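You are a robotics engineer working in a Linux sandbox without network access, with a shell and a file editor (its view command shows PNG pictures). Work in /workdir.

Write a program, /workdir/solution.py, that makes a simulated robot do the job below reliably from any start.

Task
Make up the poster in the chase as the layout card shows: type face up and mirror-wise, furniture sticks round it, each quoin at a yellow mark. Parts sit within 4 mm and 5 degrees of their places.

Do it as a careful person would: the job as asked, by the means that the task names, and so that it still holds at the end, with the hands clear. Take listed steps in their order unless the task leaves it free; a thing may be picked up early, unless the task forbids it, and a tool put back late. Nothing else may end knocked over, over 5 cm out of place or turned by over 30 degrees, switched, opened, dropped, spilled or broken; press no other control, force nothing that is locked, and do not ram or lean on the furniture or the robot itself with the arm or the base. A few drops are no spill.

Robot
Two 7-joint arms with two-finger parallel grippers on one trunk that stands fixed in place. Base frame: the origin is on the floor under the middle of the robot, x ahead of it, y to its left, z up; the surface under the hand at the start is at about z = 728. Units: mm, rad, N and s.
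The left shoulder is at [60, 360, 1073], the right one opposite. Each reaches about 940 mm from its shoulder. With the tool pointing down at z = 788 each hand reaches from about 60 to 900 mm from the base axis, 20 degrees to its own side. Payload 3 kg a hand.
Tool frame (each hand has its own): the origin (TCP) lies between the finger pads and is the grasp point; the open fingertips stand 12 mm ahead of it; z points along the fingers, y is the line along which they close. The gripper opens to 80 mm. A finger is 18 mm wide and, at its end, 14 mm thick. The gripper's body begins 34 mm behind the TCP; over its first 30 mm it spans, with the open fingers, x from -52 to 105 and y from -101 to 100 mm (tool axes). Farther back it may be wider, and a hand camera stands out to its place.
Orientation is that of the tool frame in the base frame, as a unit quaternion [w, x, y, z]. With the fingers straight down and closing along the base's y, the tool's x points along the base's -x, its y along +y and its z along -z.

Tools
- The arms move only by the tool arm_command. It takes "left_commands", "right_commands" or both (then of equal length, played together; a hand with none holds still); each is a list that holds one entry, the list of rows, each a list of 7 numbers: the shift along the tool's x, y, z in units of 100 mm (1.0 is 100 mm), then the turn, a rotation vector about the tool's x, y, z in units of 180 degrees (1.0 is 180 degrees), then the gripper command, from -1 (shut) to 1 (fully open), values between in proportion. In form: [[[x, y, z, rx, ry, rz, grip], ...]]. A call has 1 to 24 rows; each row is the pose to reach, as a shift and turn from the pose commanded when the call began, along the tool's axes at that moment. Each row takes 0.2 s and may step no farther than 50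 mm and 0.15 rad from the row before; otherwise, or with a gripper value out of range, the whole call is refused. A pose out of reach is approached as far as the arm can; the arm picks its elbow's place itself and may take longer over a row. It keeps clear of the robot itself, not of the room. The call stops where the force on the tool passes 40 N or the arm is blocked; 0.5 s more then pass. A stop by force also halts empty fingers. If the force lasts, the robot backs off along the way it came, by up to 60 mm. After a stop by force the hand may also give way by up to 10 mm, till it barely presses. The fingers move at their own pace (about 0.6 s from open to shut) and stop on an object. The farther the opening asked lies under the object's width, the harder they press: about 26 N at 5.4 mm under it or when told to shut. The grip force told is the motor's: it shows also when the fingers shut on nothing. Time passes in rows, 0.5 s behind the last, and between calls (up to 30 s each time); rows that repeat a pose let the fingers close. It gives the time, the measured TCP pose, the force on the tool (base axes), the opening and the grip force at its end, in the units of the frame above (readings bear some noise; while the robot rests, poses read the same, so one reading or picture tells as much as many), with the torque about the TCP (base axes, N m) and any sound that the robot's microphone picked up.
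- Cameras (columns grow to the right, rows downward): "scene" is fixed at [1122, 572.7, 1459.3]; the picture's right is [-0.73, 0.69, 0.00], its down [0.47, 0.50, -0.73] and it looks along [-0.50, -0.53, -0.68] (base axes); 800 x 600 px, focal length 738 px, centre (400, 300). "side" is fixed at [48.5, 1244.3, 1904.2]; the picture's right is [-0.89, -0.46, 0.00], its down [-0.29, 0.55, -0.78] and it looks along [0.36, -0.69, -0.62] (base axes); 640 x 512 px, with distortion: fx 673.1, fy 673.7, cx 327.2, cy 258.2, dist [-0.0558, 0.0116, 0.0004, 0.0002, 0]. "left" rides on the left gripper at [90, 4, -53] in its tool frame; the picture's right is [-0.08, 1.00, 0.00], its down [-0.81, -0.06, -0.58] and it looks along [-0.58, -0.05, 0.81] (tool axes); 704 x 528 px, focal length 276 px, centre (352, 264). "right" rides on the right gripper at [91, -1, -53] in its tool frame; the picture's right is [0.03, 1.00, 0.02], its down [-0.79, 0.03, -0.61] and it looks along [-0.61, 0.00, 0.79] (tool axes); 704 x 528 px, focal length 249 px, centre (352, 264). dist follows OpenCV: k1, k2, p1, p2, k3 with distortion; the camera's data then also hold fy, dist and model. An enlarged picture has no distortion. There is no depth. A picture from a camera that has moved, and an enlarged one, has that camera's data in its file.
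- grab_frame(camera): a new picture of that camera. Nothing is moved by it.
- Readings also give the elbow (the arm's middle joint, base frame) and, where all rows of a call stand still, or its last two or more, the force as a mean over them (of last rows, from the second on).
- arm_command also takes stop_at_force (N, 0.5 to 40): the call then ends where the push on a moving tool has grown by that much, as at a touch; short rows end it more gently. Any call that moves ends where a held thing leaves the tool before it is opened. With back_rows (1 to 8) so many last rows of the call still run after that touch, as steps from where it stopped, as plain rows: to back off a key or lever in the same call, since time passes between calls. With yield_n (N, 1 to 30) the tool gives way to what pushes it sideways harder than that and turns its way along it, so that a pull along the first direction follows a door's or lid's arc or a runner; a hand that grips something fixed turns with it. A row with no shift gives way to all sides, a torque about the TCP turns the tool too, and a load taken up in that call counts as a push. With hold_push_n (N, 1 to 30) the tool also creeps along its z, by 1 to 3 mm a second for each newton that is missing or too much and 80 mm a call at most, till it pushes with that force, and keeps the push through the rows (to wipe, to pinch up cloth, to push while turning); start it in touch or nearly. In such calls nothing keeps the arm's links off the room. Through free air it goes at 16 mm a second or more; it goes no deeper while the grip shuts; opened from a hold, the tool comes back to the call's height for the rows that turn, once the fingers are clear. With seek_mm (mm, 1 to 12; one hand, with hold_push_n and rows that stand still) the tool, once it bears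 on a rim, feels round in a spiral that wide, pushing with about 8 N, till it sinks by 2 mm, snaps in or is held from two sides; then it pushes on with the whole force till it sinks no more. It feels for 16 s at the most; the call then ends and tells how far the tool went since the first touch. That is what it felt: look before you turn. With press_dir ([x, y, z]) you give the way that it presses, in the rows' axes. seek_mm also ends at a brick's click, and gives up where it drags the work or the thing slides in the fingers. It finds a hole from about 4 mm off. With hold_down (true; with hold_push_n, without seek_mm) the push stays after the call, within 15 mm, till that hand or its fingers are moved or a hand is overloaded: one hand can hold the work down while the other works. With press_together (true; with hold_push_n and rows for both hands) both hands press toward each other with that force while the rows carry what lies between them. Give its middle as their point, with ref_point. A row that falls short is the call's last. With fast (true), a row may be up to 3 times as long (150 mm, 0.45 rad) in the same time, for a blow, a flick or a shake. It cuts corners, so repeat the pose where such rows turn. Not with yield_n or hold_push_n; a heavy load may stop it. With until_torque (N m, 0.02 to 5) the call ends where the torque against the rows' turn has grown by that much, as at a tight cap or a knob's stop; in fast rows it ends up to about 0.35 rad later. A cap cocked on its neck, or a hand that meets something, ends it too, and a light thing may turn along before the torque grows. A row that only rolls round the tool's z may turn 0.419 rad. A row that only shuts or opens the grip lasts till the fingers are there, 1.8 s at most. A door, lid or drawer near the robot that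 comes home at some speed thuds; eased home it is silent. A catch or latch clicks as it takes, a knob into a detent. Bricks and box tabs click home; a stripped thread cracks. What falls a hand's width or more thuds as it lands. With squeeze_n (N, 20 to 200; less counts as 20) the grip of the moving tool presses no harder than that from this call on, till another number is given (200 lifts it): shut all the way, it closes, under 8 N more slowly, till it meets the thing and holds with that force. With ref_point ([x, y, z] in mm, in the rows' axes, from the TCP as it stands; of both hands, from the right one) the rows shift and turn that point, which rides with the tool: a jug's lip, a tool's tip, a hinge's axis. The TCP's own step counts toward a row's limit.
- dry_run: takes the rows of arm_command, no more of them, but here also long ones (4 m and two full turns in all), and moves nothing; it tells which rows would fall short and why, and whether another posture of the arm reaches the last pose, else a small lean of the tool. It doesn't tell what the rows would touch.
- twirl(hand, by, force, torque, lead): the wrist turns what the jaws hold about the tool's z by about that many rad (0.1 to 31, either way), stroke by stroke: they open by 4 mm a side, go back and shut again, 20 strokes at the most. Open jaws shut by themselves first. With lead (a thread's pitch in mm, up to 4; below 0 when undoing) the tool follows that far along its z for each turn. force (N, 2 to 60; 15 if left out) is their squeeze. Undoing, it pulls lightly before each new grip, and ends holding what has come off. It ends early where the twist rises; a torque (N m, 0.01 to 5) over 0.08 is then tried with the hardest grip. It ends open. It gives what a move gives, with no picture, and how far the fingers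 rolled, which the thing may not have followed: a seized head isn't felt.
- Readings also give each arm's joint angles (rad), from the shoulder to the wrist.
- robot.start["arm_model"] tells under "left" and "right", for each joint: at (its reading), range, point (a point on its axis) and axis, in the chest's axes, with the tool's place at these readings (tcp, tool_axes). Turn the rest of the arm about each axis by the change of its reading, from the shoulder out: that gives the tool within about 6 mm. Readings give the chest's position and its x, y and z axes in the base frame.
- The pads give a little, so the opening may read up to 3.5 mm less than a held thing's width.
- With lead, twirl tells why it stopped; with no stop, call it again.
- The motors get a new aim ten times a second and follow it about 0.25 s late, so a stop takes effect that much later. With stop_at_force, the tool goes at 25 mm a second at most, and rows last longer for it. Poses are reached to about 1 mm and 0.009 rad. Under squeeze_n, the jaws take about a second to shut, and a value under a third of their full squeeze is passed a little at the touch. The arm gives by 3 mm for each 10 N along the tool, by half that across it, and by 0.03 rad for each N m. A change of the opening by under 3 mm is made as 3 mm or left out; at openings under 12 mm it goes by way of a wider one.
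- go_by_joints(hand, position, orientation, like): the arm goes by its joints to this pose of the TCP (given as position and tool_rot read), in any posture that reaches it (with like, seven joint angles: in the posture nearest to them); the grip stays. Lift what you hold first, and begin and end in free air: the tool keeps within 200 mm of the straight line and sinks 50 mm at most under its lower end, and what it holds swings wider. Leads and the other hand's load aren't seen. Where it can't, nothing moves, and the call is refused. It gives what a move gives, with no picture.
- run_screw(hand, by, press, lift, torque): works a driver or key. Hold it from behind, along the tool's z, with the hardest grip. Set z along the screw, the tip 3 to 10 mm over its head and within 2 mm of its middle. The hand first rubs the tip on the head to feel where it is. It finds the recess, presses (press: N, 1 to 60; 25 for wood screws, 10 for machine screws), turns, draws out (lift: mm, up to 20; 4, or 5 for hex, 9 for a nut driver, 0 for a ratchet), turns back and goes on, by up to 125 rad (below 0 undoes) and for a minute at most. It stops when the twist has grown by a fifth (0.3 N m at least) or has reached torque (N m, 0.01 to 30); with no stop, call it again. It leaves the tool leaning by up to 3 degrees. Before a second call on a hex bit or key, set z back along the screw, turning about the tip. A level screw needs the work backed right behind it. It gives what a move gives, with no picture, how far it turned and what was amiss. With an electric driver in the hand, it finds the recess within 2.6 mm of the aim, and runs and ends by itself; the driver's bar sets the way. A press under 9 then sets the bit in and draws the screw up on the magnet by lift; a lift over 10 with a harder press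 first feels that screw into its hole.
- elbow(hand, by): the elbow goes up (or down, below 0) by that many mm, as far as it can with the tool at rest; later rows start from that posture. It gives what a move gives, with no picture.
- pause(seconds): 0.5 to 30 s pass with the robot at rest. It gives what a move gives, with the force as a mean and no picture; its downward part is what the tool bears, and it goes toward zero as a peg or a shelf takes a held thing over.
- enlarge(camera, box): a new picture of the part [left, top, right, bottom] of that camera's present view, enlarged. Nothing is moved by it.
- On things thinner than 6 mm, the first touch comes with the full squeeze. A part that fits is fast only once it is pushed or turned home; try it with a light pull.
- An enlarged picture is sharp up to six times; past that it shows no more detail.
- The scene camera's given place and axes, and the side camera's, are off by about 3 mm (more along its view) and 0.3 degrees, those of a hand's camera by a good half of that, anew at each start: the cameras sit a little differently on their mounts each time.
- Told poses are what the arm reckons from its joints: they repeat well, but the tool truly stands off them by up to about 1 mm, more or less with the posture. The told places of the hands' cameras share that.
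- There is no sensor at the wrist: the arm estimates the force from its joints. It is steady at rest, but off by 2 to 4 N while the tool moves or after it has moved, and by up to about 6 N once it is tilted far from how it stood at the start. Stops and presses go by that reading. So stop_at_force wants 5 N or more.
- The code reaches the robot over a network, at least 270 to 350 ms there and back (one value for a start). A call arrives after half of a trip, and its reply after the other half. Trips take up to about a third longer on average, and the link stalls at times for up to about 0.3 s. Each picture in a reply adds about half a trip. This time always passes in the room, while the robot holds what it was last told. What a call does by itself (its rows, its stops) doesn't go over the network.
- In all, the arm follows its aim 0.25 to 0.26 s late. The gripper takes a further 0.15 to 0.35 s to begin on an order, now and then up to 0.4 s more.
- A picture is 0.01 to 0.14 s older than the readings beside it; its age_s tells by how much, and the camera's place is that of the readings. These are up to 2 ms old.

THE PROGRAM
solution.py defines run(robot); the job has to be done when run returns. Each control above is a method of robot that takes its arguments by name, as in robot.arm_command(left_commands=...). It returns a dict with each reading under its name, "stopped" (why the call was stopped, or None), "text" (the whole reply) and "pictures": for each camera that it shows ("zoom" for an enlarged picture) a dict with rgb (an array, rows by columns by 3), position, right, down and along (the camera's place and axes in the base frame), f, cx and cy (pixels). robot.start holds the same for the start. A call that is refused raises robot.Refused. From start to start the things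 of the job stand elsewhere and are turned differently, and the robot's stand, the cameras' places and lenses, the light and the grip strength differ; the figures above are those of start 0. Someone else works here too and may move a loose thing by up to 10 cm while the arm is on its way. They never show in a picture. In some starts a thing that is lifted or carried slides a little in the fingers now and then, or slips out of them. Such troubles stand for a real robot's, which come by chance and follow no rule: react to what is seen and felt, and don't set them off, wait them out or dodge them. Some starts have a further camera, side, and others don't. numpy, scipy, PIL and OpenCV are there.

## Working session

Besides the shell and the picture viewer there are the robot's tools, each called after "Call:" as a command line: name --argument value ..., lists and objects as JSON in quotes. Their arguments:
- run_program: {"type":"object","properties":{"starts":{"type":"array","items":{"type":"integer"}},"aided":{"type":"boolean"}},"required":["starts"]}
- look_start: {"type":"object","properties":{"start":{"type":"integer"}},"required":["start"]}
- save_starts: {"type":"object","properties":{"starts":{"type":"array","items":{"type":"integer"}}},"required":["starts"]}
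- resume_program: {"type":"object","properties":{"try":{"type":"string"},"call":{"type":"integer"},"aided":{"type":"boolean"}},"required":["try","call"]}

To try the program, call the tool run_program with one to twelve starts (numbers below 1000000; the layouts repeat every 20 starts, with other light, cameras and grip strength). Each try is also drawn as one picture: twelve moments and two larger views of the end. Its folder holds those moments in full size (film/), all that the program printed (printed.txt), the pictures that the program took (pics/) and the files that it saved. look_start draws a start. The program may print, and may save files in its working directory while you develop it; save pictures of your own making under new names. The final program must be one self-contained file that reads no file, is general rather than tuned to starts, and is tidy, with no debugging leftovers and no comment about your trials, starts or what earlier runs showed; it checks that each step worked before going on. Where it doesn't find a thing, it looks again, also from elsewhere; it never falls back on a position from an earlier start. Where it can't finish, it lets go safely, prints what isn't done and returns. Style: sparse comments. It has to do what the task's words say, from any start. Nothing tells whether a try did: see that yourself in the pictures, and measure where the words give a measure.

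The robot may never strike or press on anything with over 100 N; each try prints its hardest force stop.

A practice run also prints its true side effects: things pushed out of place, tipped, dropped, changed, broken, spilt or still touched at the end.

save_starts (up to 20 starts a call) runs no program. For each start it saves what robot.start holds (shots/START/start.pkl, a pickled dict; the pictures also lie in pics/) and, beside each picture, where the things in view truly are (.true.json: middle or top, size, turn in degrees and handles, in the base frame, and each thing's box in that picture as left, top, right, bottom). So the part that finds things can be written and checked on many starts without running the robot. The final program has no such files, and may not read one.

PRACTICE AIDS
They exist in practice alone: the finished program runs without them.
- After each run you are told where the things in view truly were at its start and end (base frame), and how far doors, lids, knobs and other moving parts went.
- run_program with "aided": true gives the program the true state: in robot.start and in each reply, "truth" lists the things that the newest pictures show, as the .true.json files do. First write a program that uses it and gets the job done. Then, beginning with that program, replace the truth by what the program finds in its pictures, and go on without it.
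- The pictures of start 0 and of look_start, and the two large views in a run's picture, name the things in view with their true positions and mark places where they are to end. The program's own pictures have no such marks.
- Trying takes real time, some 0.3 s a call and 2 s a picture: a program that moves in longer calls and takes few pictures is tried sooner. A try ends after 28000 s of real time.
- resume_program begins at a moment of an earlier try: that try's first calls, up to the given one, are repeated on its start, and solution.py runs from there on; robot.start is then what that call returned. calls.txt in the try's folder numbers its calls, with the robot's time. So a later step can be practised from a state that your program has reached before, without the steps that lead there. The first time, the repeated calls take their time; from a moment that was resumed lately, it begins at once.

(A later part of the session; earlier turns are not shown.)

```bash
cd /workdir && sed -n 1480,1790p solution.py
```

```text
            pose = fit(shape, guess, [view], ASKEW if turn[0] else IN_HAND, (3, 3, 2, 1.2, 0.8, 0.8), axes=arm.pose.R)
            turned = rotvec(pose.R @ held.R.T) @ arm.pose.R
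            doubt = 0.004 * norm(pose.p - held.p) + 0.15 * norm(turned) + 0.06 * bool(turn[0])
            if not turn[0] or abs(turned[0]) > 0.08:
                rated.append((support(shape, pose, [view]) - doubt, visible_edges(shape, pose, view)[3].sum(), pose))
        # A pose that shows few edges is matched more easily, and counts for less.
        score, _, pose = max(rated, key=lambda entry: entry[0] * entry[1] ** 0.4)
        if score < 0.5 or not arm.holds():
            raise Setback(f"the {shape.kind} is not seen in the fingers")
        arm.hold = arm.pose.inv() @ pose

    def hover(self, arm, goal):
        """Carries the part over the goal and measures both in one picture; gives the goal as seen from there."""
        bench, box, chase = self.bench, arm.load.shape.box, self.bench.chase
        tool = entry_for(arm.load.shape, goal, bench.standing())[0] @ arm.hold.inv()
        self.travel(arm, tool.moved((self.cruising_height(arm, [tool]) - tool.p[2]) * Z))
        view = arm.look(np.vstack([box.grown(10).at(arm.pose @ arm.hold).corners(), square(goal.p, 70)]))
        self.refit_hold(arm, view)
        if bench.in_chase(goal) and not bench.refit_chase(view, [box.grown(1).at(arm.pose @ arm.hold)]):
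            raise Setback("the chase is not where it was")
        return bench.chase @ chase.inv() @ goal

    def lower(self, arm, pose):
        """Lets the held part down to the pose; false if it catches on the way."""
        tool = pose @ arm.hold.inv()
        boxes = [arm.load.shape.box.grown(4).at(pose)] + arm.boxes(tool, arm.span, 3)
        clear = max(standoff(boxes, self.bench.obstacles()), 3)
        arm.go(tool.moved(max(arm.aim.p[2] - tool.p[2], clear + 6) * Z), step=10)
        arm.go(tool.moved((clear + 6) * Z), tool.moved(clear * Z), step=4)
        arm.rebase()
        arm.feel(tool)
        return arm.pose.p[2] < tool.p[2] + 1.8

    def set_down(self, arm, goal, pushes=()):
        """Puts the held part at the goal, pushing it up to its neighbours in the given chase directions."""
        bench, part = self.bench, arm.load
        for aside in (0, 0.6, -0.6, 1.2, -1.2):
            goal = self.hover(arm, goal)
            rest = dipped(arm, arm.hold.inv(), arm.span, goal, bench.obstacles())
            entries = [entry_for(part.shape, rest, bench.standing(), wanted) for wanted in (2, 3.5)]
            heights = [release_height(arm, arm.hold.inv(), arm.span, entry, rest, bench.obstacles())
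                       for entry, _ in entries]
            wider = int(heights[1] < heights[0] - 2)
            (entry, gap), height = entries[wider], heights[wider]
            if gap < -0.3 or height > 20:
                raise Setback(f"no way in for the {part.shape.kind}")
            entry = entry.moved(bench.chase.R @ [aside, -aside, height])
            if self.lower(arm, entry):
                break
        else:
            raise Setback(f"the {part.shape.kind} does not go down")
        tool = entry @ arm.hold.inv()
        for push in pushes:
            way = bench.chase.R @ push
            # A raised end lunges as it falls, and must not come down on its neighbour.
            short = 0.3 + 25 * max(-np.sign(rest.R[2, 2]) * rest.R[:, 2] @ way, 0)
            tool = tool.moved(((goal.p - entry.p) @ way - short) * way)
            # Pressed across the line of the jaws, the part would swing in them.
            pressed = tool.moved((0.6 + 1.1 * abs(way @ tool.R[:, 1])) * way)
            arm.go(pressed, pressed, tool, step=1.2)
        part.pose, arm.load = bench.settled(part.shape, arm.pose @ arm.hold), None
        arm.grip(arm.span + 4)
        self.withdraw(arm, part)

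    def withdraw(self, arm, part):
        """Lifts the hand off the part and checks how it and its neighbours lie."""
        arm.go(arm.aim.moved(20 * Z), step=7)
        arm.opening = 80
        arm.go(arm.aim.moved(35 * Z), step=12)
        view = arm.look(np.vstack([part.box.grown(20).corners(), square(part.pose.p, 80)]))
        if self.bench.in_chase(part.pose):
            self.bench.refit_chase(view)
        self.bench.refresh([view], part.pose.p, 80, part)

    # -- putting things right

    def lay_aside(self, arm):
        bench, part, tool = self.bench, arm.load, arm.hold.inv()
        up = attitude_for(bench, arm, part.shape, tool, arm.span)[1]
        pose = spot_for(bench, self.arms, arm, part, tool, arm.span, up, arm.pose @ arm.hold)
        if not pose:
            raise Setback(f"no free place for the {part.shape.kind}")
        part.spots.append(pose.p[:2])
        self.set_down(arm, pose)

    def let_go(self, arm):
        """Lowers the held part by feel, over free ground if the arm gets there."""
        for spot in free_spots(self.bench, arm.load, arm.home.p)[:1]:
            self.attempt(self.travel, arm, tool_pose([*spot, self.bench.table + 90], 0))
        room = -standoff(arm.boxes(arm.aim, arm.span + 6, 3), self.bench.obstacles())
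        arm.feel(arm.aim.moved(-room * Z))
        arm.unload()
        arm.grip(arm.span + 6)
        arm.go(arm.aim.moved(55 * Z), step=10)

    def hand_over(self, part, giver, first, pose, taker, second):
        self.pick(giver, part, first)
        self.travel(giver, pose @ first.tool)
        self.refit_hold(giver, giver.look(part.shape.box.grown(30).at(pose).corners()))
        tool = giver.pose @ giver.hold @ second.tool
        taker.opening = 80
        try:
            self.travel(taker, tool.moved([0, 180 * taker.side, 90]))
            taker.go(tool @ Pose(-45 * Z), step=15)
            view = taker.look(part.shape.box.grown(30).at(pose).corners())
            tool = fit(part.shape, giver.pose @ giver.hold, [view], (2, 2, 2, 0.02, 0.02, 0.02),
                       screens=giver.boxes(giver.pose, giver.width, 1)) @ second.tool
            taker.grip(second.width + 16)
            if taker.feel(tool) or not taker.clasp(second.width):
                taker.grip(second.width + 16)
                raise Setback(f"the {part.shape.kind} was not handed over")
            giver.load, taker.load, taker.hold = None, part, second.tool.inv()
            giver.grip(first.width + 16)
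        finally:
            free = giver if taker.load else taker
            free.move(free.aim @ Pose(-45 * Z), free.aim.moved([0, 180 * free.side, 90]), step=12)
            self.park(free)

    def slide(self, part, goal, arm, path, press):
        arm.opening = 0
        self.travel(arm, path[0].moved(36 * Z))
        arm.go(path[0].moved(28 * Z), step=4)
        arm.rebase()
        arm.feel(path[0].moved(-3 * press * Z))
        short = arm.pose.p[2] - path[0].p[2]
        if abs(short) > 1.5 + press:
            part.lose()
            raise Setback(f"the {part.shape.kind} is not where the fingers felt for it")
        part.shoves.append((part.pose.p, unit(goal.p - part.pose.p)))
        part.pose, self.in_doubt = goal, True
        arm.move(*(pose.moved((short - press) * Z) for pose in path), step=1.5 + norm(path[-1].p - path[0].p) / 20)
        self.withdraw(arm, part)

    def rearrange(self, part):
        """Brings a part that is in the way, has toppled or can't be gripped a step nearer to standing free."""
        bench, arms = self.bench, self.arms
        rolled = part.shape.long and part.shape.uprightness(part.pose.R[2]) < 0.7
        if rolled and (plan := plan_handover(bench, arms, part)):
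            return self.hand_over(part, *plan)
        loose, gaps = self.loose(), {other: clearance([part.box], [other.box]) for other in bench.known(part)}
        neighbours = [other for other, gap in gaps.items() if gap < (60 if other in loose else 10)]
        for other in [part] + sorted(neighbours, key=lambda other: (other not in loose, gaps[other])):
            if plan := plan_aside(bench, arms, other):
                return self.pick(plan[0], other, plan[1])
            if other in loose and (plan := plan_freeing(bench, arms, other)):
                return self.slide(other, *plan)
        part.stuck += 1
        part.lose()
        raise Setback(f"no way to take hold of the {part.shape.kind}")

    def leads(self, part, turn):
        """Where to look for a lost part: where it was last, in the chase, and at whatever resembles it from afar."""
        bench = self.bench
        yield from part.leads
        if turn > 1 or not part.leads:
            for arm in self.arms:
                views = [] if part.pose else self.sweep(arm, (0, -70, 70)[turn % 3])
                bench.scan(views)
                yield from bench.suspects(part.shape, [] if part.pose else views)
            yield bench.chase @ Pose(MIDDLE + 10 * Z)

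    def hunt(self, part):
        bench, turn, visits, rated = self.bench, self.tries[self.hunt, part], [], []
        for lead in self.leads(part, turn):
            if not part.pose and all(norm((lead.p - centre)[:2]) > 70 for centre, _ in visits):
                visits.append((lead.p, self.look_round(lead.p, 170, (260, 200, 160)[turn % 3])))
                rated += bench.scan_tumbled(part, lead, visits[-1][1])
        bench.adopt([part], rated, 0.66 if turn == 1 else 0.55, 2.5)
        for centre, views in visits:
            bench.refresh(views, centre, 110)
        if part.pose:
            self.tries[self.hunt, part] = 0

    def recover(self):
        for arm in self.arms:
            if arm.load and not arm.holds():
                arm.unload()
            if arm.aim.p[2] < self.bench.table + 75:
                arm.move(arm.aim.moved(40 * Z), step=8)
            if arm.cramped:
                arm.move(arm.aim.moved((arm.home.p[2] - arm.aim.p[2]) * (Z - 0.2 * X)), step=22)
                arm.unwind()

    # -- the forme

    def parts_at(self, slot, distance, angle):
        return [part for part in self.bench.known() if part.shape is slot.shape
                and np.less(part.off(self.bench.chase @ slot.place), (distance, angle)).all()]

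    def occupant(self, slot):
        return next(filter(self.bench.stands, self.parts_at(slot, 3.2, 0.065)), None)

    def near_misses(self):
        return {part: slot for slot in self.open_slots() for part in self.parts_at(slot, 14, 0.3)
                if self.bench.stands(part) or self.bench.perched(part)}

    def open_slots(self):
        return [slot for slot in self.slots if not self.occupant(slot)]

    def loose(self):
        return [part for part in self.bench.known(*map(self.occupant, self.slots)) if part.stuck < 5]

    def strays(self):
        """The loose parts that do not stand face up on the table, the topmost first."""
        return sorted((part for part in self.loose() if self.bench.in_chase(part.pose) or not self.bench.stands(part)),
                      key=lambda part: -part.pose.p[2])

    def crowding(self, slot):
        """The filled slots whose parts leave too little room in this one, and less than they could."""
        bench, filled = self.bench, [other for other in self.slots if self.occupant(other)]
        entry, gap = entry_for(slot.shape, bench.chase @ slot.packed, bench.standing(*self.loose()))
        _, most = entry_for(slot.shape, slot.packed, CHASE.blocks + [o.shape.box.at(o.packed) for o in filled])
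        return [other for other in filled if gap < min(0.35 + 0.2 * self.tries[self.fill, slot], 1.4, most - 0.2)
                and clearance([slot.shape.box.at(entry)], [self.occupant(other).box]) < gap + 0.4]

    def nudge(self, slot, part):
        bench, pose = self.bench, self.bench.chase.inv() @ part.pose
        beyond = -2 * np.sign(pose.R[2, 0]) * pose.R[:, 0] if bench.perched(part) else 0.8 * sum(slot.pushes)
        off = (slot.packed.p + beyond - pose.p) * [1, 1, 0]
        most = bench.chase.R @ (off * (np.abs(off) == np.abs(off).max()))
        plan = (plan_push(bench, self.arms, part, most) or plan_draw(bench, self.arms, part, bench.chase.R @ off)
                or plan_draw(bench, self.arms, part, most / 2))
        if not plan:
            raise Setback(f"no room for the fingers on the {slot.name}")
        self.slide(part, *plan)

    def fill(self, slot):
        bench, short = self.bench, shortfall(self.bench, slot)
        goal = bench.chase @ slot.packed.moved(-short * Y)
        parts = [part for part in self.loose() if part.shape is slot.shape]
        parts = [part for part in parts if part in self.strays()] or parts
        if entry_for(slot.shape, goal, bench.standing(*parts))[1] < -0.3:
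            raise Setback(f"no room for the {slot.name}")
        plans = [(plan, part) for part in parts if (plan := plan_setting(bench, self.arms, part, goal))]
        if not plans:
            return self.rearrange(parts[self.tries[self.fill, slot] % len(parts)])
        (_, arm, grasp, goal), part = min(plans, key=lambda entry: entry[0][0])
        self.pick(arm, part, grasp)
        self.set_down(arm, goal, slot.pushes)
        if short > 1 and part.pose:
            self.nudge(slot, part)
        if not self.occupant(slot):
            raise Setback(f"the {slot.name} is not seen in its place")

    def inspect(self):
        middle = self.bench.chase(MIDDLE)
        self.bench.refresh(self.look_round(middle, 140, 170), middle, 130)

    def chores(self):
        """What is left to do, the most pressing first, each as (tries allowed, action, its arguments...)."""
        bench, loose = self.bench, self.loose()
        for arm in self.arms:
            if arm.load:
                yield from ((2, self.lay_aside, arm), (np.inf, self.let_go, arm))
            else:
                del self.tries[self.lay_aside, arm]
        lost = [part for part in bench.parts if not part.pose]
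        yield from ((1, self.hunt, part) for part in lost)
        if self.in_doubt:
            yield np.inf, self.inspect
        slots = [slot for slot in self.open_slots()
                 if self.tries[self.fill, slot] < 12 and any(part.shape is slot.shape for part in loose)]
        strays, misses = self.strays(), self.near_misses()
        if [part.shape for part in strays] == [slot.shape for slot in slots[:1]]:
            strays = []
        yield from ((12, self.rearrange, part) for part in strays if not bench.stands(part) and part not in misses)
        yield from ((4, self.nudge, slot, part) for part, slot in misses.items())
        yield from ((6, self.rearrange, part) for part in strays)
        yield from ((4, self.hunt, part) for part in lost)
        for slot in slots[:1]:
            yield from ((2, self.nudge, other, self.occupant(other)) for other in self.crowding(slot))
            yield np.inf, self.fill, slot

    def attempt(self, action, *arguments):
        try:
            action(*arguments)
        except Exception as mishap:
            print(f"Setback: {mishap}")
            return False
        return True

    def work(self):
        surveyed = any(self.attempt(self.survey) for _ in range(3))
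        for _ in range(150 * surveyed):
            chore = next((chore[1:] for chore in self.chores() if self.tries[chore[1:]] < chore[0]), None)
            if not chore:
                break
            self.tries[chore] += 1
            done = self.attempt(*chore)
            surprised = not done or any(self.near_misses())
            self.in_doubt = chore[0] != self.inspect and (self.in_doubt or surprised or not self.open_slots())
            if not done:
                self.attempt(self.recover)
        self.attempt(self.recover)
        for arm in self.arms:
            if arm.load:
                self.attempt(self.let_go, arm)
            self.attempt(self.park, arm)
        left = [slot.name for slot in self.open_slots()] if surveyed else ["the whole forme"]
        print("Not done: " + ", ".join(left) if left else "The forme is made up.")


def run(robot):
    Compositor(robot).work()
```

```bash
cd /workdir && ls runs/044_start40040/pics | grep png | tr '\n' ' '; echo; tail -60 runs/044_start40040/calls.txt | cut -c1-220
```

```text
000_left.png 000_right.png 000_scene.png 000_side.png 005_zoom.png 008_zoom.png 010_zoom.png 013_zoom.png 017_zoom.png 019_zoom.png 022_zoom.png 024_zoom.png 027_zoom.png 028_zoom.png 030_zoom.png 033_zoom.png 035_zoom.png 048_zoom.png 051_zoom.png 053_zoom.png 065_zoom.png 067_zoom.png 069_zoom.png 072_zoom.png 076_zoom.png 078_zoom.png 081_zoom.png 083_zoom.png 087_zoom.png 089_zoom.png 091_zoom.png 093_zoom.png 098_zoom.png 100_zoom.png 102_zoom.png 104_zoom.png 107_zoom.png 109_zoom.png 111_zoom.png 115_zoom.png 117_zoom.png 119_zoom.png 121_zoom.png 125_zoom.png 127_zoom.png 129_zoom.png 131_zoom.png 134_zoom.png 137_zoom.png 139_zoom.png 141_zoom.png 144_zoom.png 146_zoom.png 148_zoom.png 150_zoom.png 159_zoom.png 168_zoom.png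 170_zoom.png 178_zoom.png 188_zoom.png 192_zoom.png 200_zoom.png 210_zoom.png 212_zoom.png 219_zoom.png 229_zoom.png 233_zoom.png 240_zoom.png 250_zoom.png 254_zoom.png 262_zoom.png 271_zoom.png 273_zoom.png 281_zoom.png 290_zoom.png 294_zoom.png 301_zoom.png 310_zoom.png 314_zoom.png 322_zoom.png 332_zoom.png 335_zoom.png 343_zoom.png 353_zoom.png 355_zoom.png 362_zoom.png 372_zoom.png 375_zoom.png 383_zoom.png 393_zoom.png 395_zoom.png 402_zoom.png 412_zoom.png 416_zoom.png 424_zoom.png 434_zoom.png 436_zoom.png 439_zoom.png 441_zoom.png 443_zoom.png 445_zoom.png 447_zoom.png 449_zoom.png 451_zoom.png 455_zoom.png 457_zoom.png 459_zoom.png 461_zoom.png 463_zoom.png 465_zoom.png 467_zoom.png 470_zoom.png 472_zoom.png 474_zoom.png 476_zoom.png 479_zoom.png 481_zoom.png 483_zoom.png 486_zoom.png 488_zoom.png 490_zoom.png 492_zoom.png 494_zoom.png 496_zoom.png 498_zoom.png 501_zoom.png 504_zoom.png 506_zoom.png 508_zoom.png 510_zoom.png 512_zoom.png 514_zoom.png 517_zoom.png 519_zoom.png 521_zoom.png 523_zoom.png 525_zoom.png 527_zoom.png 530_zoom.png 533_zoom.png 535_zoom.png 537_zoom.png 539_zoom.png 541_zoom.png 543_zoom.png 545_zoom.png 548_zoom.png 550_zoom.png 552_zoom.png 554_zoom.png 556_zoom.png 558_zoom.png 561_zoom.png 564_zoom.png 566_zoom.png 568_zoom.png 570_zoom.png 572_zoom.png 574_zoom.png 576_zoom.png 579_zoom.png 581_zoom.png 583_zoom.png 585_zoom.png 587_zoom.png 589_zoom.png 592_zoom.png 595_zoom.png 597_zoom.png 599_zoom.png 601_zoom.png 603_zoom.png 605_zoom.png 607_zoom.png 610_zoom.png 612_zoom.png 614_zoom.png 616_zoom.png 618_zoom.png 620_zoom.png 622_zoom.png 630_zoom.png 637_zoom.png 641_zoom.png 649_zoom.png 656_zoom.png 
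543 1224.1 s enlarge
544 1226.5 s arm_command
545 1226.8 s enlarge
546 1232.5 s arm_command
547 1232.8 s enlarge
548 1235.3 s arm_command
549 1235.7 s enlarge
550 1238.0 s arm_command
551 1238.3 s enlarge
552 1246.7 s arm_command
553 1247.1 s enlarge
554 1249.4 s arm_command
555 1252.1 s arm_command
556 1252.4 s enlarge
557 1254.9 s arm_command
558 1255.2 s enlarge
559 1257.7 s arm_command
560 1258.1 s enlarge
561 1263.7 s arm_command
562 1264.1 s enlarge
563 1266.6 s arm_command
564 1266.9 s enlarge
565 1269.1 s arm_command
566 1269.5 s enlarge
567 1278.2 s arm_command
568 1278.6 s enlarge
569 1280.6 s arm_command
570 1282.2 s arm_command
571 1285.5 s arm_command
572 1287.8 s arm_command
573 1289.3 s arm_command
574 1295.0 s arm_command
575 1295.3 s enlarge
576 1296.8 s arm_command
577 1298.5 s arm_command
578 1300.5 s arm_command
579 1302.4 s arm_command
580 1303.8 s arm_command
581 1305.5 s arm_command
582 1305.8 s enlarge
583 1312.8 s arm_command
584 1314.5 s arm_command
585 1318.3 s arm_command
586 1318.7 s enlarge
587 1320.7 s arm_command
588 1322.4 s arm_command
589 1325.8 s arm_command
590 1327.7 s arm_command
591 1329.1 s arm_command
592 1334.8 s arm_command
593 1336.1 s arm_command
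594 1336.4 s enlarge
595 1337.9 s arm_command
596 1339.6 s arm_command
597 1342.6 s arm_command
598 1344.5 s arm_command
599 1345.9 s arm_command
600 1347.5 s arm_command
601 1347.9 s enlarge
602 1352.5 s arm_command
```

```bash
cd /workdir && cat tmp/mont.py; python3 tmp/mont.py 420 044_start40040:436:476
```

```text
import sys,glob
from PIL import Image, ImageDraw
tiles=[]
for a in sys.argv[2:]:
    r,lo,hi=a.split(':'); fs=sorted(glob.glob('runs/'+r+'/pics/*_zoom.png'))
    for i in list(range(len(fs)))[int(lo):int(hi) if hi else None]:
        im=Image.open(fs[i]).convert('RGB'); W=int(sys.argv[1]); im.thumbnail((W,W*3//4))
        t=Image.new('RGB',(W,W*3//4)); t.paste(im); ImageDraw.Draw(t).text((3,2),r[9:]+' #%d '%i+fs[i][-12:-9],fill=(255,255,0)); tiles.append(t)
w,h=tiles[0].size; c=1700//w; M=Image.new('RGB',(c*w,-(-len(tiles)//c)*h))
for i,t in enumerate(tiles): M.paste(t,(i%c*w,i//c*h))
M.save('tmp/mont.png')Traceback (most recent call last):
  File "/workdir/tmp/mont.py", line 9, in <module>
    w,h=tiles[0].size; c=1700//w; M=Image.new('RGB',(c*w,-(-len(tiles)//c)*h))
        ~~~~~^^^
IndexError: list index out of range
```

View /workdir/tmp/mont.png

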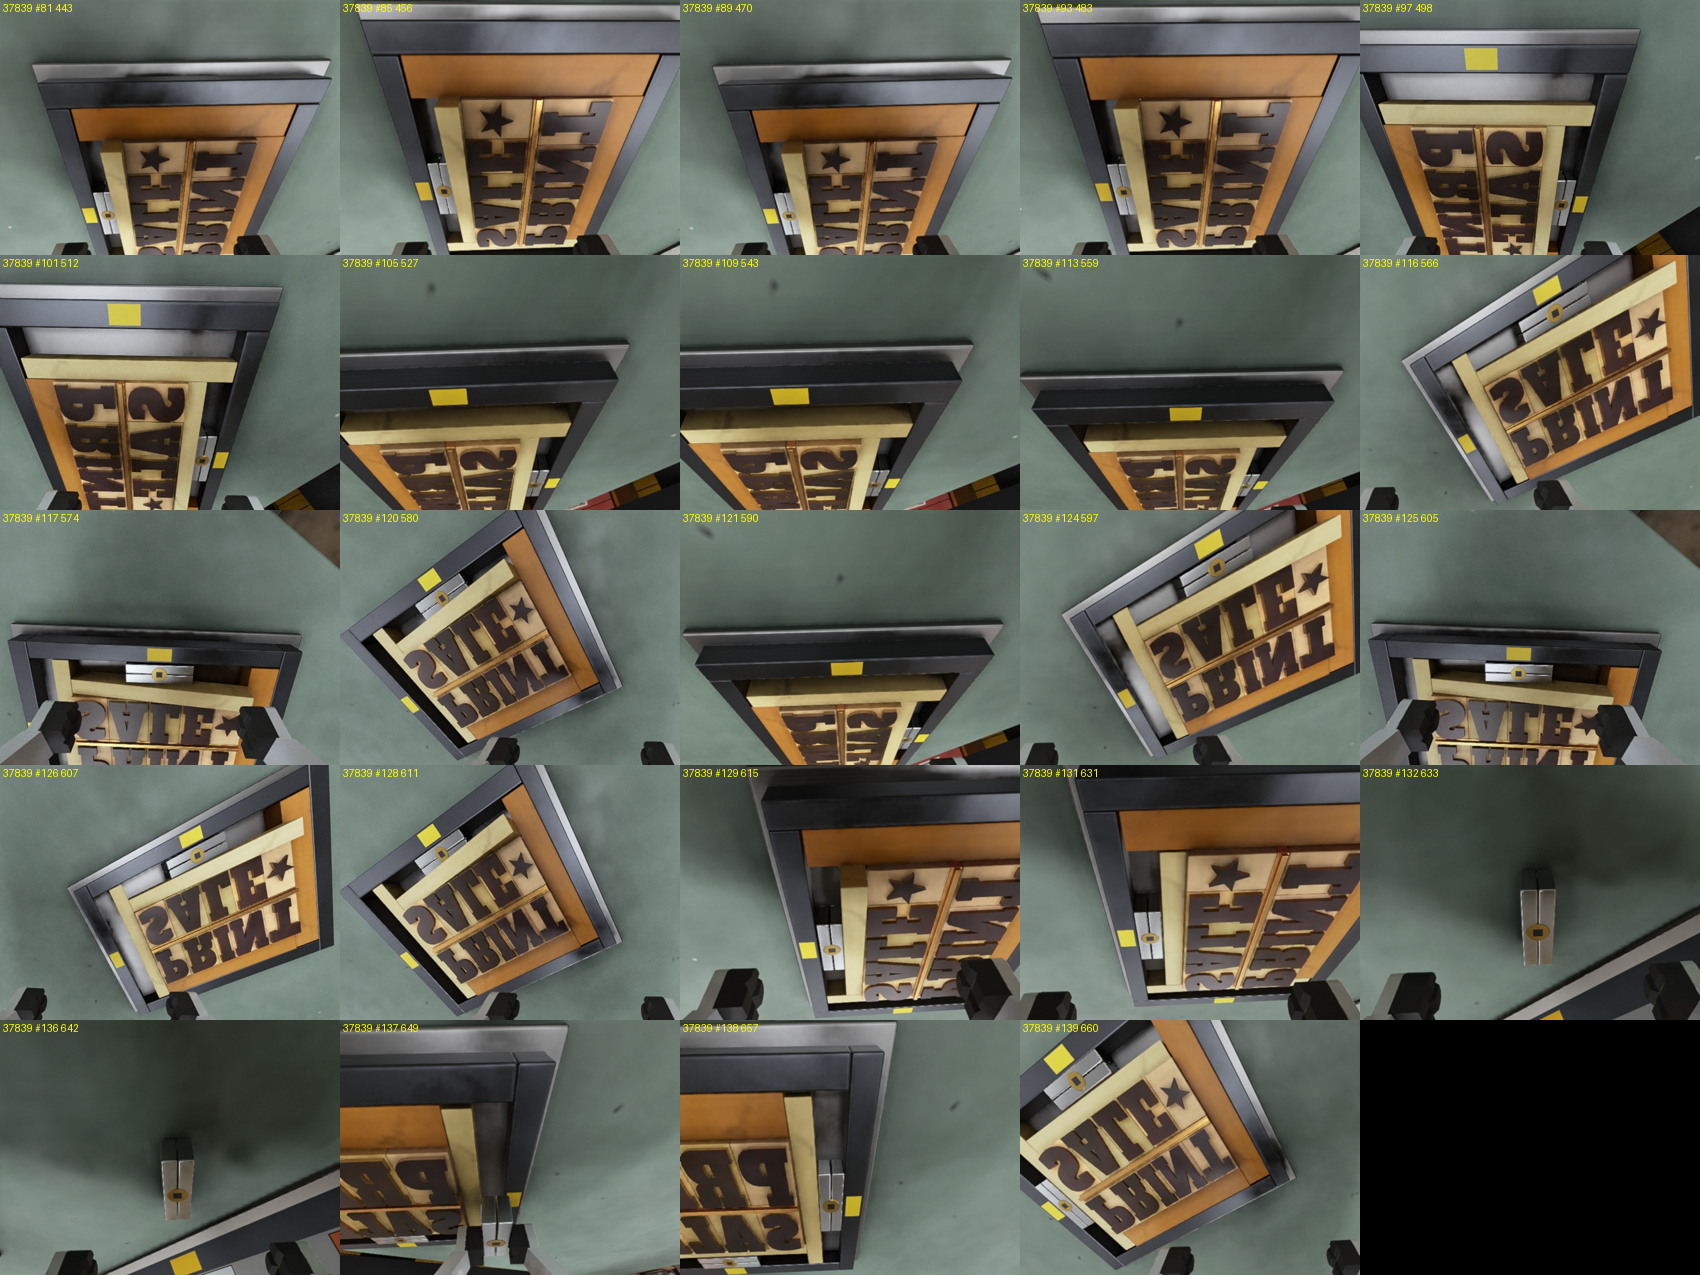

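```bash
cd /workdir && ls runs/044_start40040/pics/*_zoom.png | cat -n | grep -E "035_|048_|436_|476_"; python3 tmp/mont.py 340 044_start40040:13:43
```

```text
    13	runs/044_start40040/pics/035_zoom.png
    14	runs/044_start40040/pics/048_zoom.png
    93	runs/044_start40040/pics/436_zoom.png
   111	runs/044_start40040/pics/476_zoom.png
```

View /workdir/tmp/mont.png

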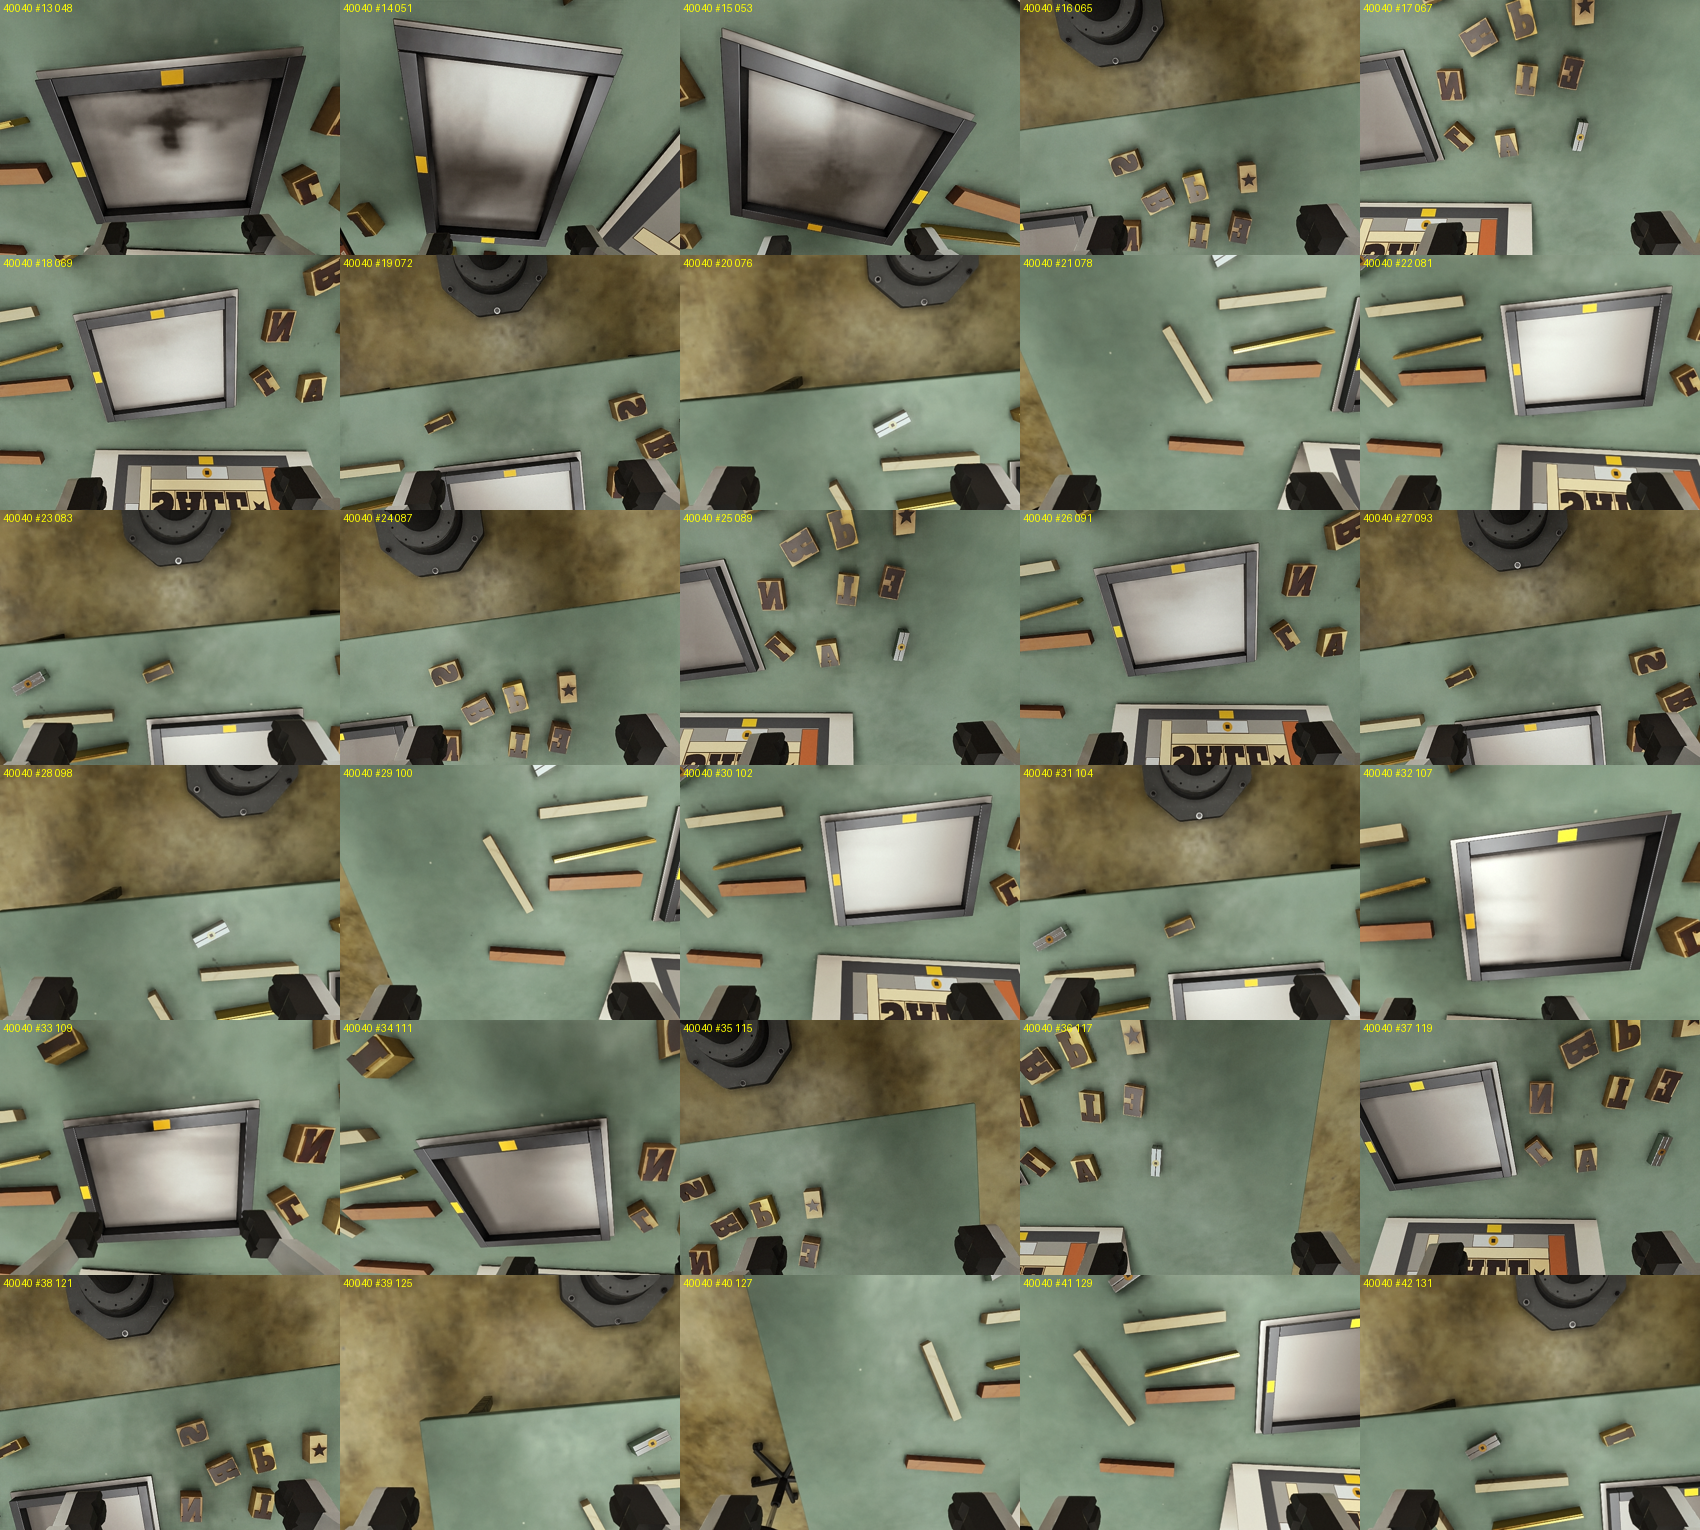

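```bash
cd /workdir && python3 tmp/mont.py 340 044_start40040:10:13 044_start40040:91:98 044_start47747:0:20; cat runs/044_start40040/pics/030_zoom.json; ls tmp dev
```

```text
{"position": [586.0, 34.0, 904.3], "right": [-0.0138, 0.9994, -0.0315], "down": [0.8957, 0.0263, 0.444], "along": [0.4446, -0.0222, -0.8955], "f": 334.9, "cx": 323.6, "cy": 332.1, "age_s": 0.024}dev:
base0.py
base1.py
build.py
collect.py
ds.py
ed.py
hook.py
log.py
p0_geometry.py
p1_things.py
p2_vision.py
p3_arm.py
p4_bench.py
p5_plan.py
p6_job.py
vis.py
x_perch.py
x_quoins.py
x_quoins2.py
x_resume.py

tmp:
D.pkl
a.png
a1.py
a2.py
a3.py
b.png
b10.pkl
b_all.pkl
bak33
bak37
benches.pkl
both.sh
c.png
c1.py
c1.txt
c2.py
c2.txt
c3.py
cardchk.png
cardmove.png
dev_019
dev_bak1
dragtest.py
e1.py
e2.py
e3.py
e4.py
e5.py
e6.py
e7.py
e8.py
ed1.py
ev.py
f_drop.py
f_drop2.py
f_exp.py
f_exp2.py
f_off.py
fin.py
fin_028.png
fin_029.png
fin_037.png
fin_038.png
h1.py
h2.py
h3.py
h4.py
h5.py
j.py
j2.py
l21.txt
lg.sh
m1.py
m2.py
m2a.txt
m2b.txt
m3.py
m3_old.txt
mock.py
mont.png
mont.py
mont_a.png
o1.txt
o2.txt
p6_old.py
q0.pkl
q0.py
q1.png
q1.py
q10.py
q11.py
q12.py
q13.py
q14.py
q15.py
q2.pkl
q2.py
q3.pkl
q3.py
q4.png
q4.py
q5.pkl
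q5.py
q6.py
q7.py
q8.py
q9.py
qs_036_start106.pkl
qs_036_start26610.pkl
quoins.pkl
r1.py
r2.py
r3.py
r4.py
r5.py
s1.py
s2.py
s3.py
s4.py
scenes0.png
scenes1.png
scenes2.png
scenes3.png
set_009_start0.pkl
set_009_start1.pkl
set_009_start3.pkl
set_009_start4.pkl
set_010_start1.pkl
set_010_start4.pkl
set_010_start5.pkl
set_010_start6.pkl
set_010_start7.pkl
set_010_start8.pkl
set_012_start6.pkl
set_016_start15.pkl
set_016_start32.pkl
set_016_start34.pkl
sl.py
solution_028.py
solution_030.py
solution_037.py
solution_044.py
t1.py
t2.py
t3.py
t4.py
t5.py
t6.py
t7.py
t8.py
tr.py
tr2.py
truth.py
v.py
```

View /workdir/tmp/mont.png

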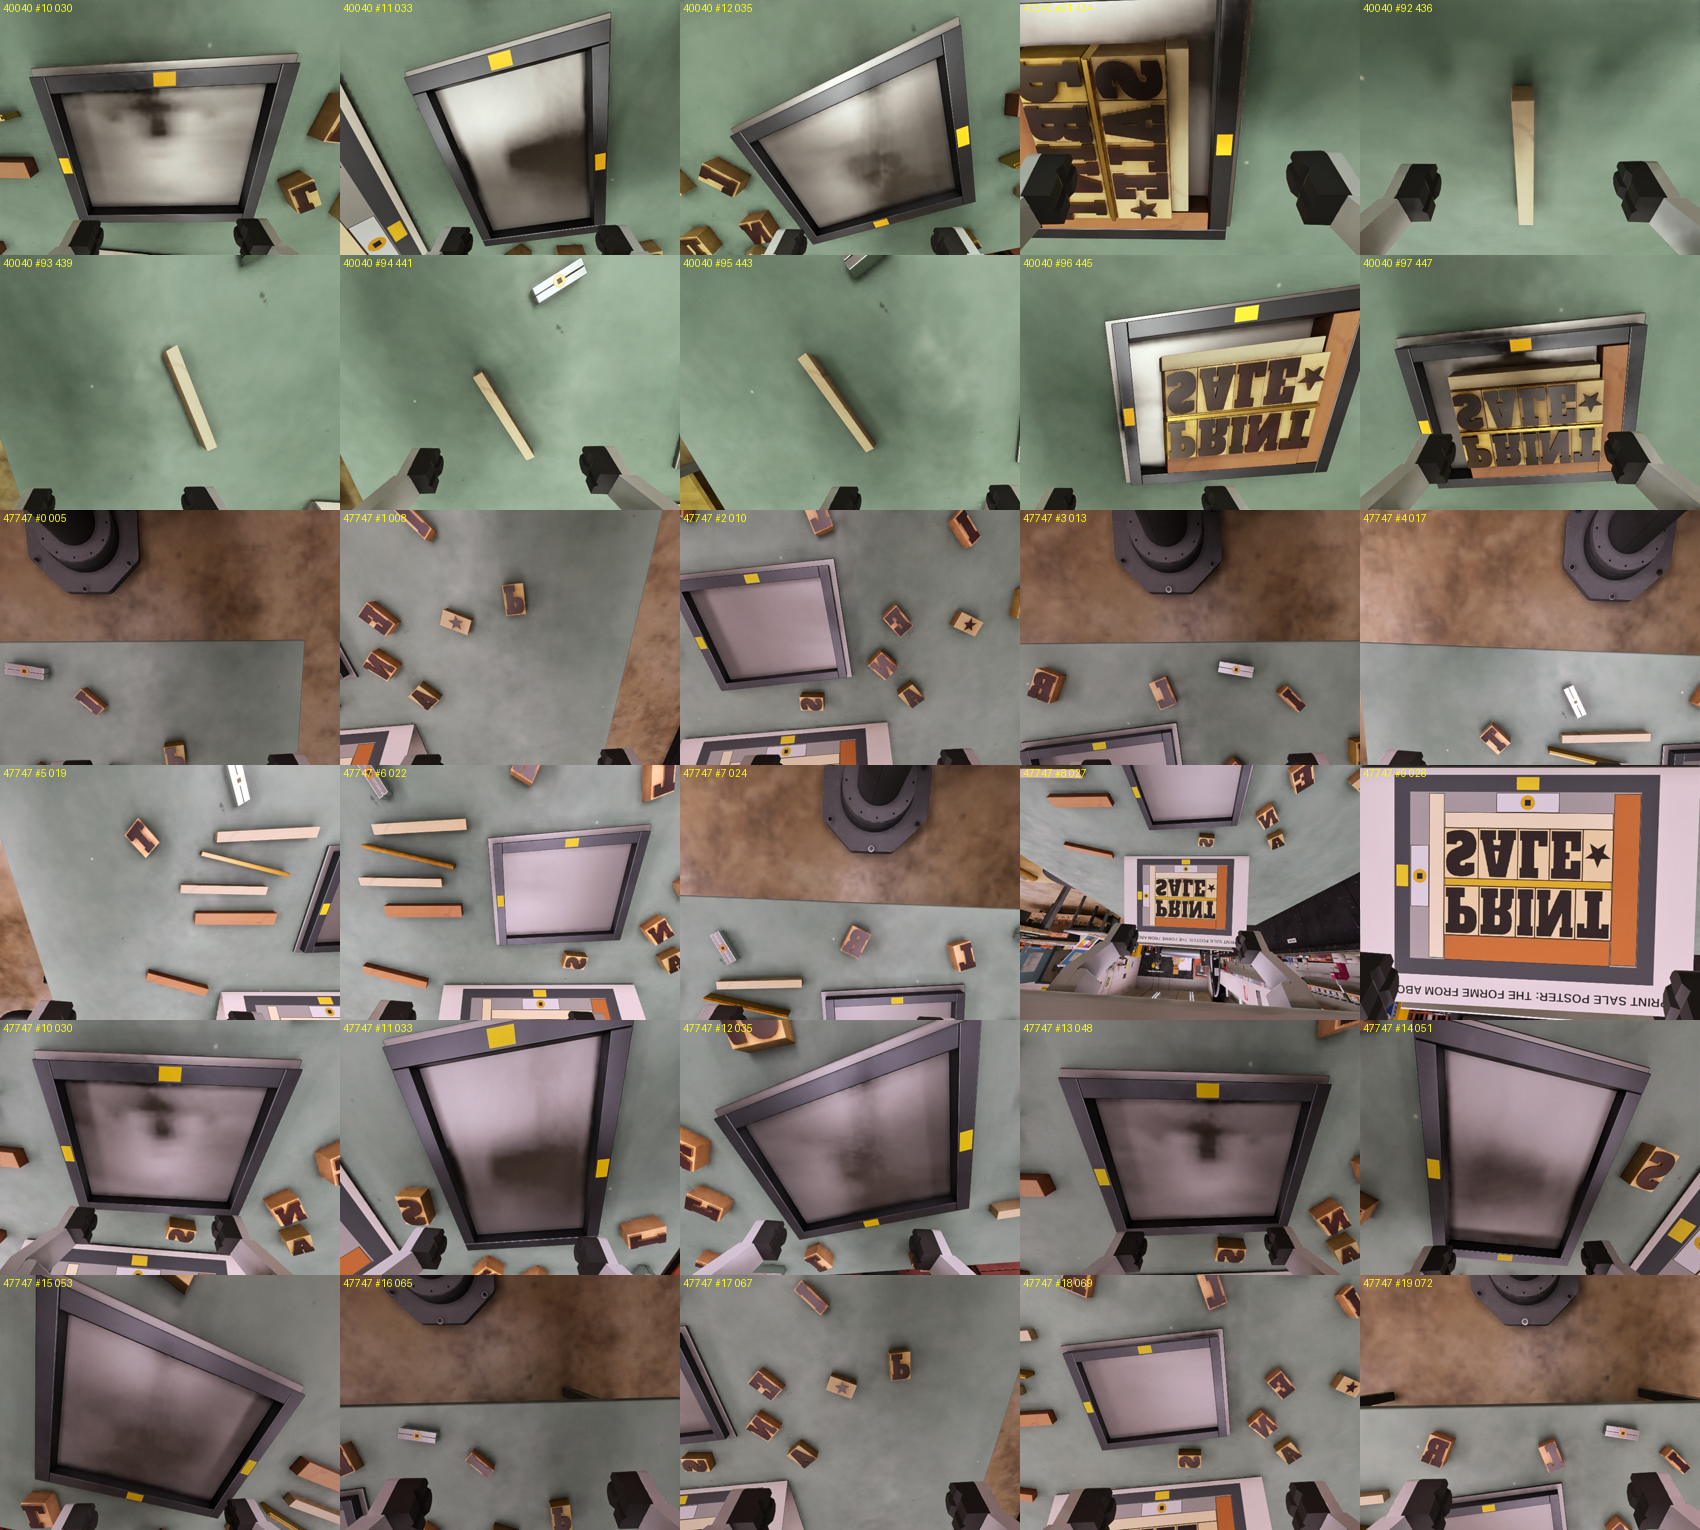

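```bash
cd /workdir && ls runs/044_start40040 runs/044_start40040/film | head -50; ls runs | wc -l; ls runs | tr '\n' ' '; cat tmp/fin.py; cat dev/build.py; cat dev/ed.py; grep -n "warm\|grey\|exposure" solution.py
```

```text
runs/044_start40040:
calls.txt
film
film.png
pics
printed.txt
solution.py

runs/044_start40040/film:
00_0s.png
01_38s.png
02_78s.png
03_148s.png
04_208s.png
05_338s.png
06_466s.png
07_647s.png
08_884s.png
09_1034s.png
10_1216s.png
11_1353s.png
223
002_start8 003_start8 004_start8 005_start8 006_start0 006_start1 006_start10 006_start11 006_start12 006_start2 006_start3 006_start4 006_start5 006_start6 006_start7 006_start9 007_start0 007_start1 007_start2 008_start2 009_start0 009_start1 009_start3 009_start4 010_start1 010_start4 010_start5 010_start6 010_start7 010_start8 011_start6 011_start7 012_start4 012_start6 013_start4 013_start6 014_start10 014_start11 014_start2 014_start9 015_start10 015_start13 015_start14 015_start15 015_start16 015_start17 015_start18 015_start19 016_start15 016_start16 016_start22 016_start23 016_start29 016_start31 016_start32 016_start34 017_start20 017_start21 017_start23 017_start26 017_start29 017_start30 017_start32 017_start35 018_start10 018_start11 018_start16 018_start2 019_start41 019_start44 019_start47 019_start53 020_start53 021_start62 021_start63 021_start64 021_start65 021_start67 021_start68 021_start71 021_start73 021_start74 021_start76 021_start77 021_start78 022_start64 022_start65 022_start78 023_start64 023_start65 023_start78 024_start64 025_start64 026_start66 026_start67 026_start68 026_start69 026_start70 026_start75 026_start77 026_start78 027_start77 027_start80 027_start81 027_start82 027_start83 027_start84 027_start85 027_start86 027_start89 027_start92 027_start95 027_start99 028_start100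 028_start101 028_start102 028_start103 028_start104 028_start105 028_start106 028_start107 028_start108 028_start109 028_start110 028_start111 029_start112 029_start113 029_start114 029_start115 029_start116 029_start117 029_start118 029_start119 029_start4325 029_start58006 029_start731237 029_start990002 030_start1213 030_start15502 030_start161016 030_start217 030_start2215 030_start26610 030_start272118 030_start3306 030_start37719 030_start4405 030_start48801 030_start59914 031_start2215 031_start26610 031_start37719 032_start37719 033_start105 033_start106 033_start113 033_start119 033_start2215 033_start26610 034_start102 034_start105 034_start106 034_start110 034_start113 034_start119 034_start2215 034_start26610 035_start105 035_start113 035_start2215 035_start26610 036_start102 036_start106 036_start110 036_start113 036_start2215 036_start26610 037_start10525 037_start11626 037_start12727 037_start13828 037_start14929 037_start20030 037_start21131 037_start5020 037_start6121 037_start7222 037_start8323 037_start9424 038_start30032 038_start31133 038_start32234 038_start33335 038_start34436 038_start35537 038_start36638 038_start37839 038_start402215 038_start503307 038_start604411 038_start705503 039_start37839 040_start37839 041_start37839 042_start37839 043_start102 043_start105 043_start109 043_start113 043_start119 043_start37839 044_start40040 044_start41141 044_start42242 044_start43343 044_start44444 044_start45545 044_start46646 044_start47747 044_start48848 044_start49949 044_start50050 044_start51151 import sys,glob,json
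exec(open('solution.py').read())
from PIL import Image, ImageDraw
S=forme([['T','N','I','R','P'],['star','E','L','A','S']])
tiles=[]
for d in sorted(glob.glob('runs/'+sys.argv[1]+'_*')):
    fs=sorted(glob.glob(d+'/pics/*_zoom.png'))[-3:]
    views=[]
    for f in fs:
        j=json.load(open(f[:-4]+'.json')); rgb=np.array(Image.open(f).convert('RGB'))
        cam=camera_pose(j)
        mount=Pose([90,0,-53],rot(rotvec(np.transpose([[0,1,0],[-.8,0,-.6],[-.6,0,.8]]))))
        tool=cam@mount.inv()
        views.append(View(rgb,cam,j['f'],[j['cx']-.5,j['cy']-.5],[b.grown(4).at(tool) for b in finger_boxes(80)]))
    sc,ch0=max((find_marked(CHASE,MARKS,v,734,.01) for v in views),key=lambda p:p[0])
    out=[]
    for s in S[-2:]:
        rs=[]
        for v in views:
            ch=fit(CHASE,ch0,[v],(5,5,5,.01,.01,.05),FAR_REACH)
            p0=ch@s.place
            if v.open_to(p0(s.shape.points)).mean()<.97: continue
            p=fit(s.shape,p0,[v],(5,5,.3,.002,.002,.2),FAR_REACH); l=ch.inv()@p
            rs.append((*(l.p-s.place.p)[:2],57.3*wrap(l.yaw-s.place.yaw),nut_seen(p,[v],[]))); best=v,ch
        out.append(s.name+' '+' '.join('(%.1f,%.1f %.1fdeg n%d)'%r for r in rs))
    print(d[9:],'%.2f'%sc,*out,sep=' | ')
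    v,ch=best
    k=1.8; xs,ys=np.meshgrid(np.arange(-22,214,1/k),np.arange(164,-22,-1/k))
    im=Image.fromarray(sample(v.rgb,v.project(ch(np.dstack([xs,ys,np.full_like(xs,16)])))))
    ImageDraw.Draw(im).text((3,2),d[9:],fill=(255,255,0)); tiles.append(im)
w,h=tiles[0].size; n=len(tiles); M=Image.new('RGB',(4*w,-(-n//4)*h))
for i,t in enumerate(tiles): M.paste(t,(i%4*w,i//4*h))
M.save('tmp/fin_%s.png'%sys.argv[1])
import sys,glob
src=''.join(open(f).read() for f in sorted(glob.glob('/workdir/dev/p[0-9]_*.py')))
if 'final' in sys.argv: src=''.join(l for l in src.splitlines(True) if not l.rstrip().endswith('#DBG'))
else: src+=open('/workdir/dev/hook.py').read()+''.join(open(f).read() for f in sys.argv[1:])
open('/workdir/solution.py','w').write(src); compile(src,'s','exec'); print(len(src.splitlines()),'lines')
def sub(f,a,b):
    f=f if '/' in f else __import__('glob').glob(f'/workdir/dev/{f}_*.py')[0]
    s=open(f).read(); assert s.count(a)==1,(f,a,s.count(a)); open(f,'w').write(s.replace(a,b))
def between(f,a,b,new):
    f=f if '/' in f else __import__('glob').glob(f'/workdir/dev/{f}_*.py')[0]
    s=open(f).read(); assert s.count(a)==1,(f,a,s.count(a)); i=s.index(a); j=s.index(b,i+1); open(f,'w').write(s[:i]+new+s[j:])
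321:    def __init__(self, rgb, camera, f, centre, screens=(), grey=(1, 1, 1)):
323:        self.screens, self.grey = list(screens), grey
348:    def warm(self, points):
351:        r, g, b = (colours / self.grey).T
645:        self.mount, self.correction, self.grey = self.pose.inv() @ camera_pose(picture), Pose(), np.ones(3)
761:                    [picture["cx"] - 0.5, picture["cy"] - 0.5], screens, self.grey)
828:    def exposure(self, shape, pose, views, screens):
829:        """Which of the points seen on a part's top are warm, and the largest share of the top in one view."""
833:        seen = [view.warm(points)[view.open_to(points, screens)] for view in views]
837:        warm, share = self.exposure(shape, pose, views, screens)
838:        if share < 0.4 or (shape.long and warm.mean() < 0.7):
896:                    or self.exposure(shape, part.pose, views, self.screens_round(part.box, part))[1] < 0.7):
969:                    right_colour = shape.kind == "quoin" or self.exposure(shape, pose, [view], ())[0].any()
1417:        arm.grey[:] = np.median([view.colours(patch) for view in close], (0, 1))
```

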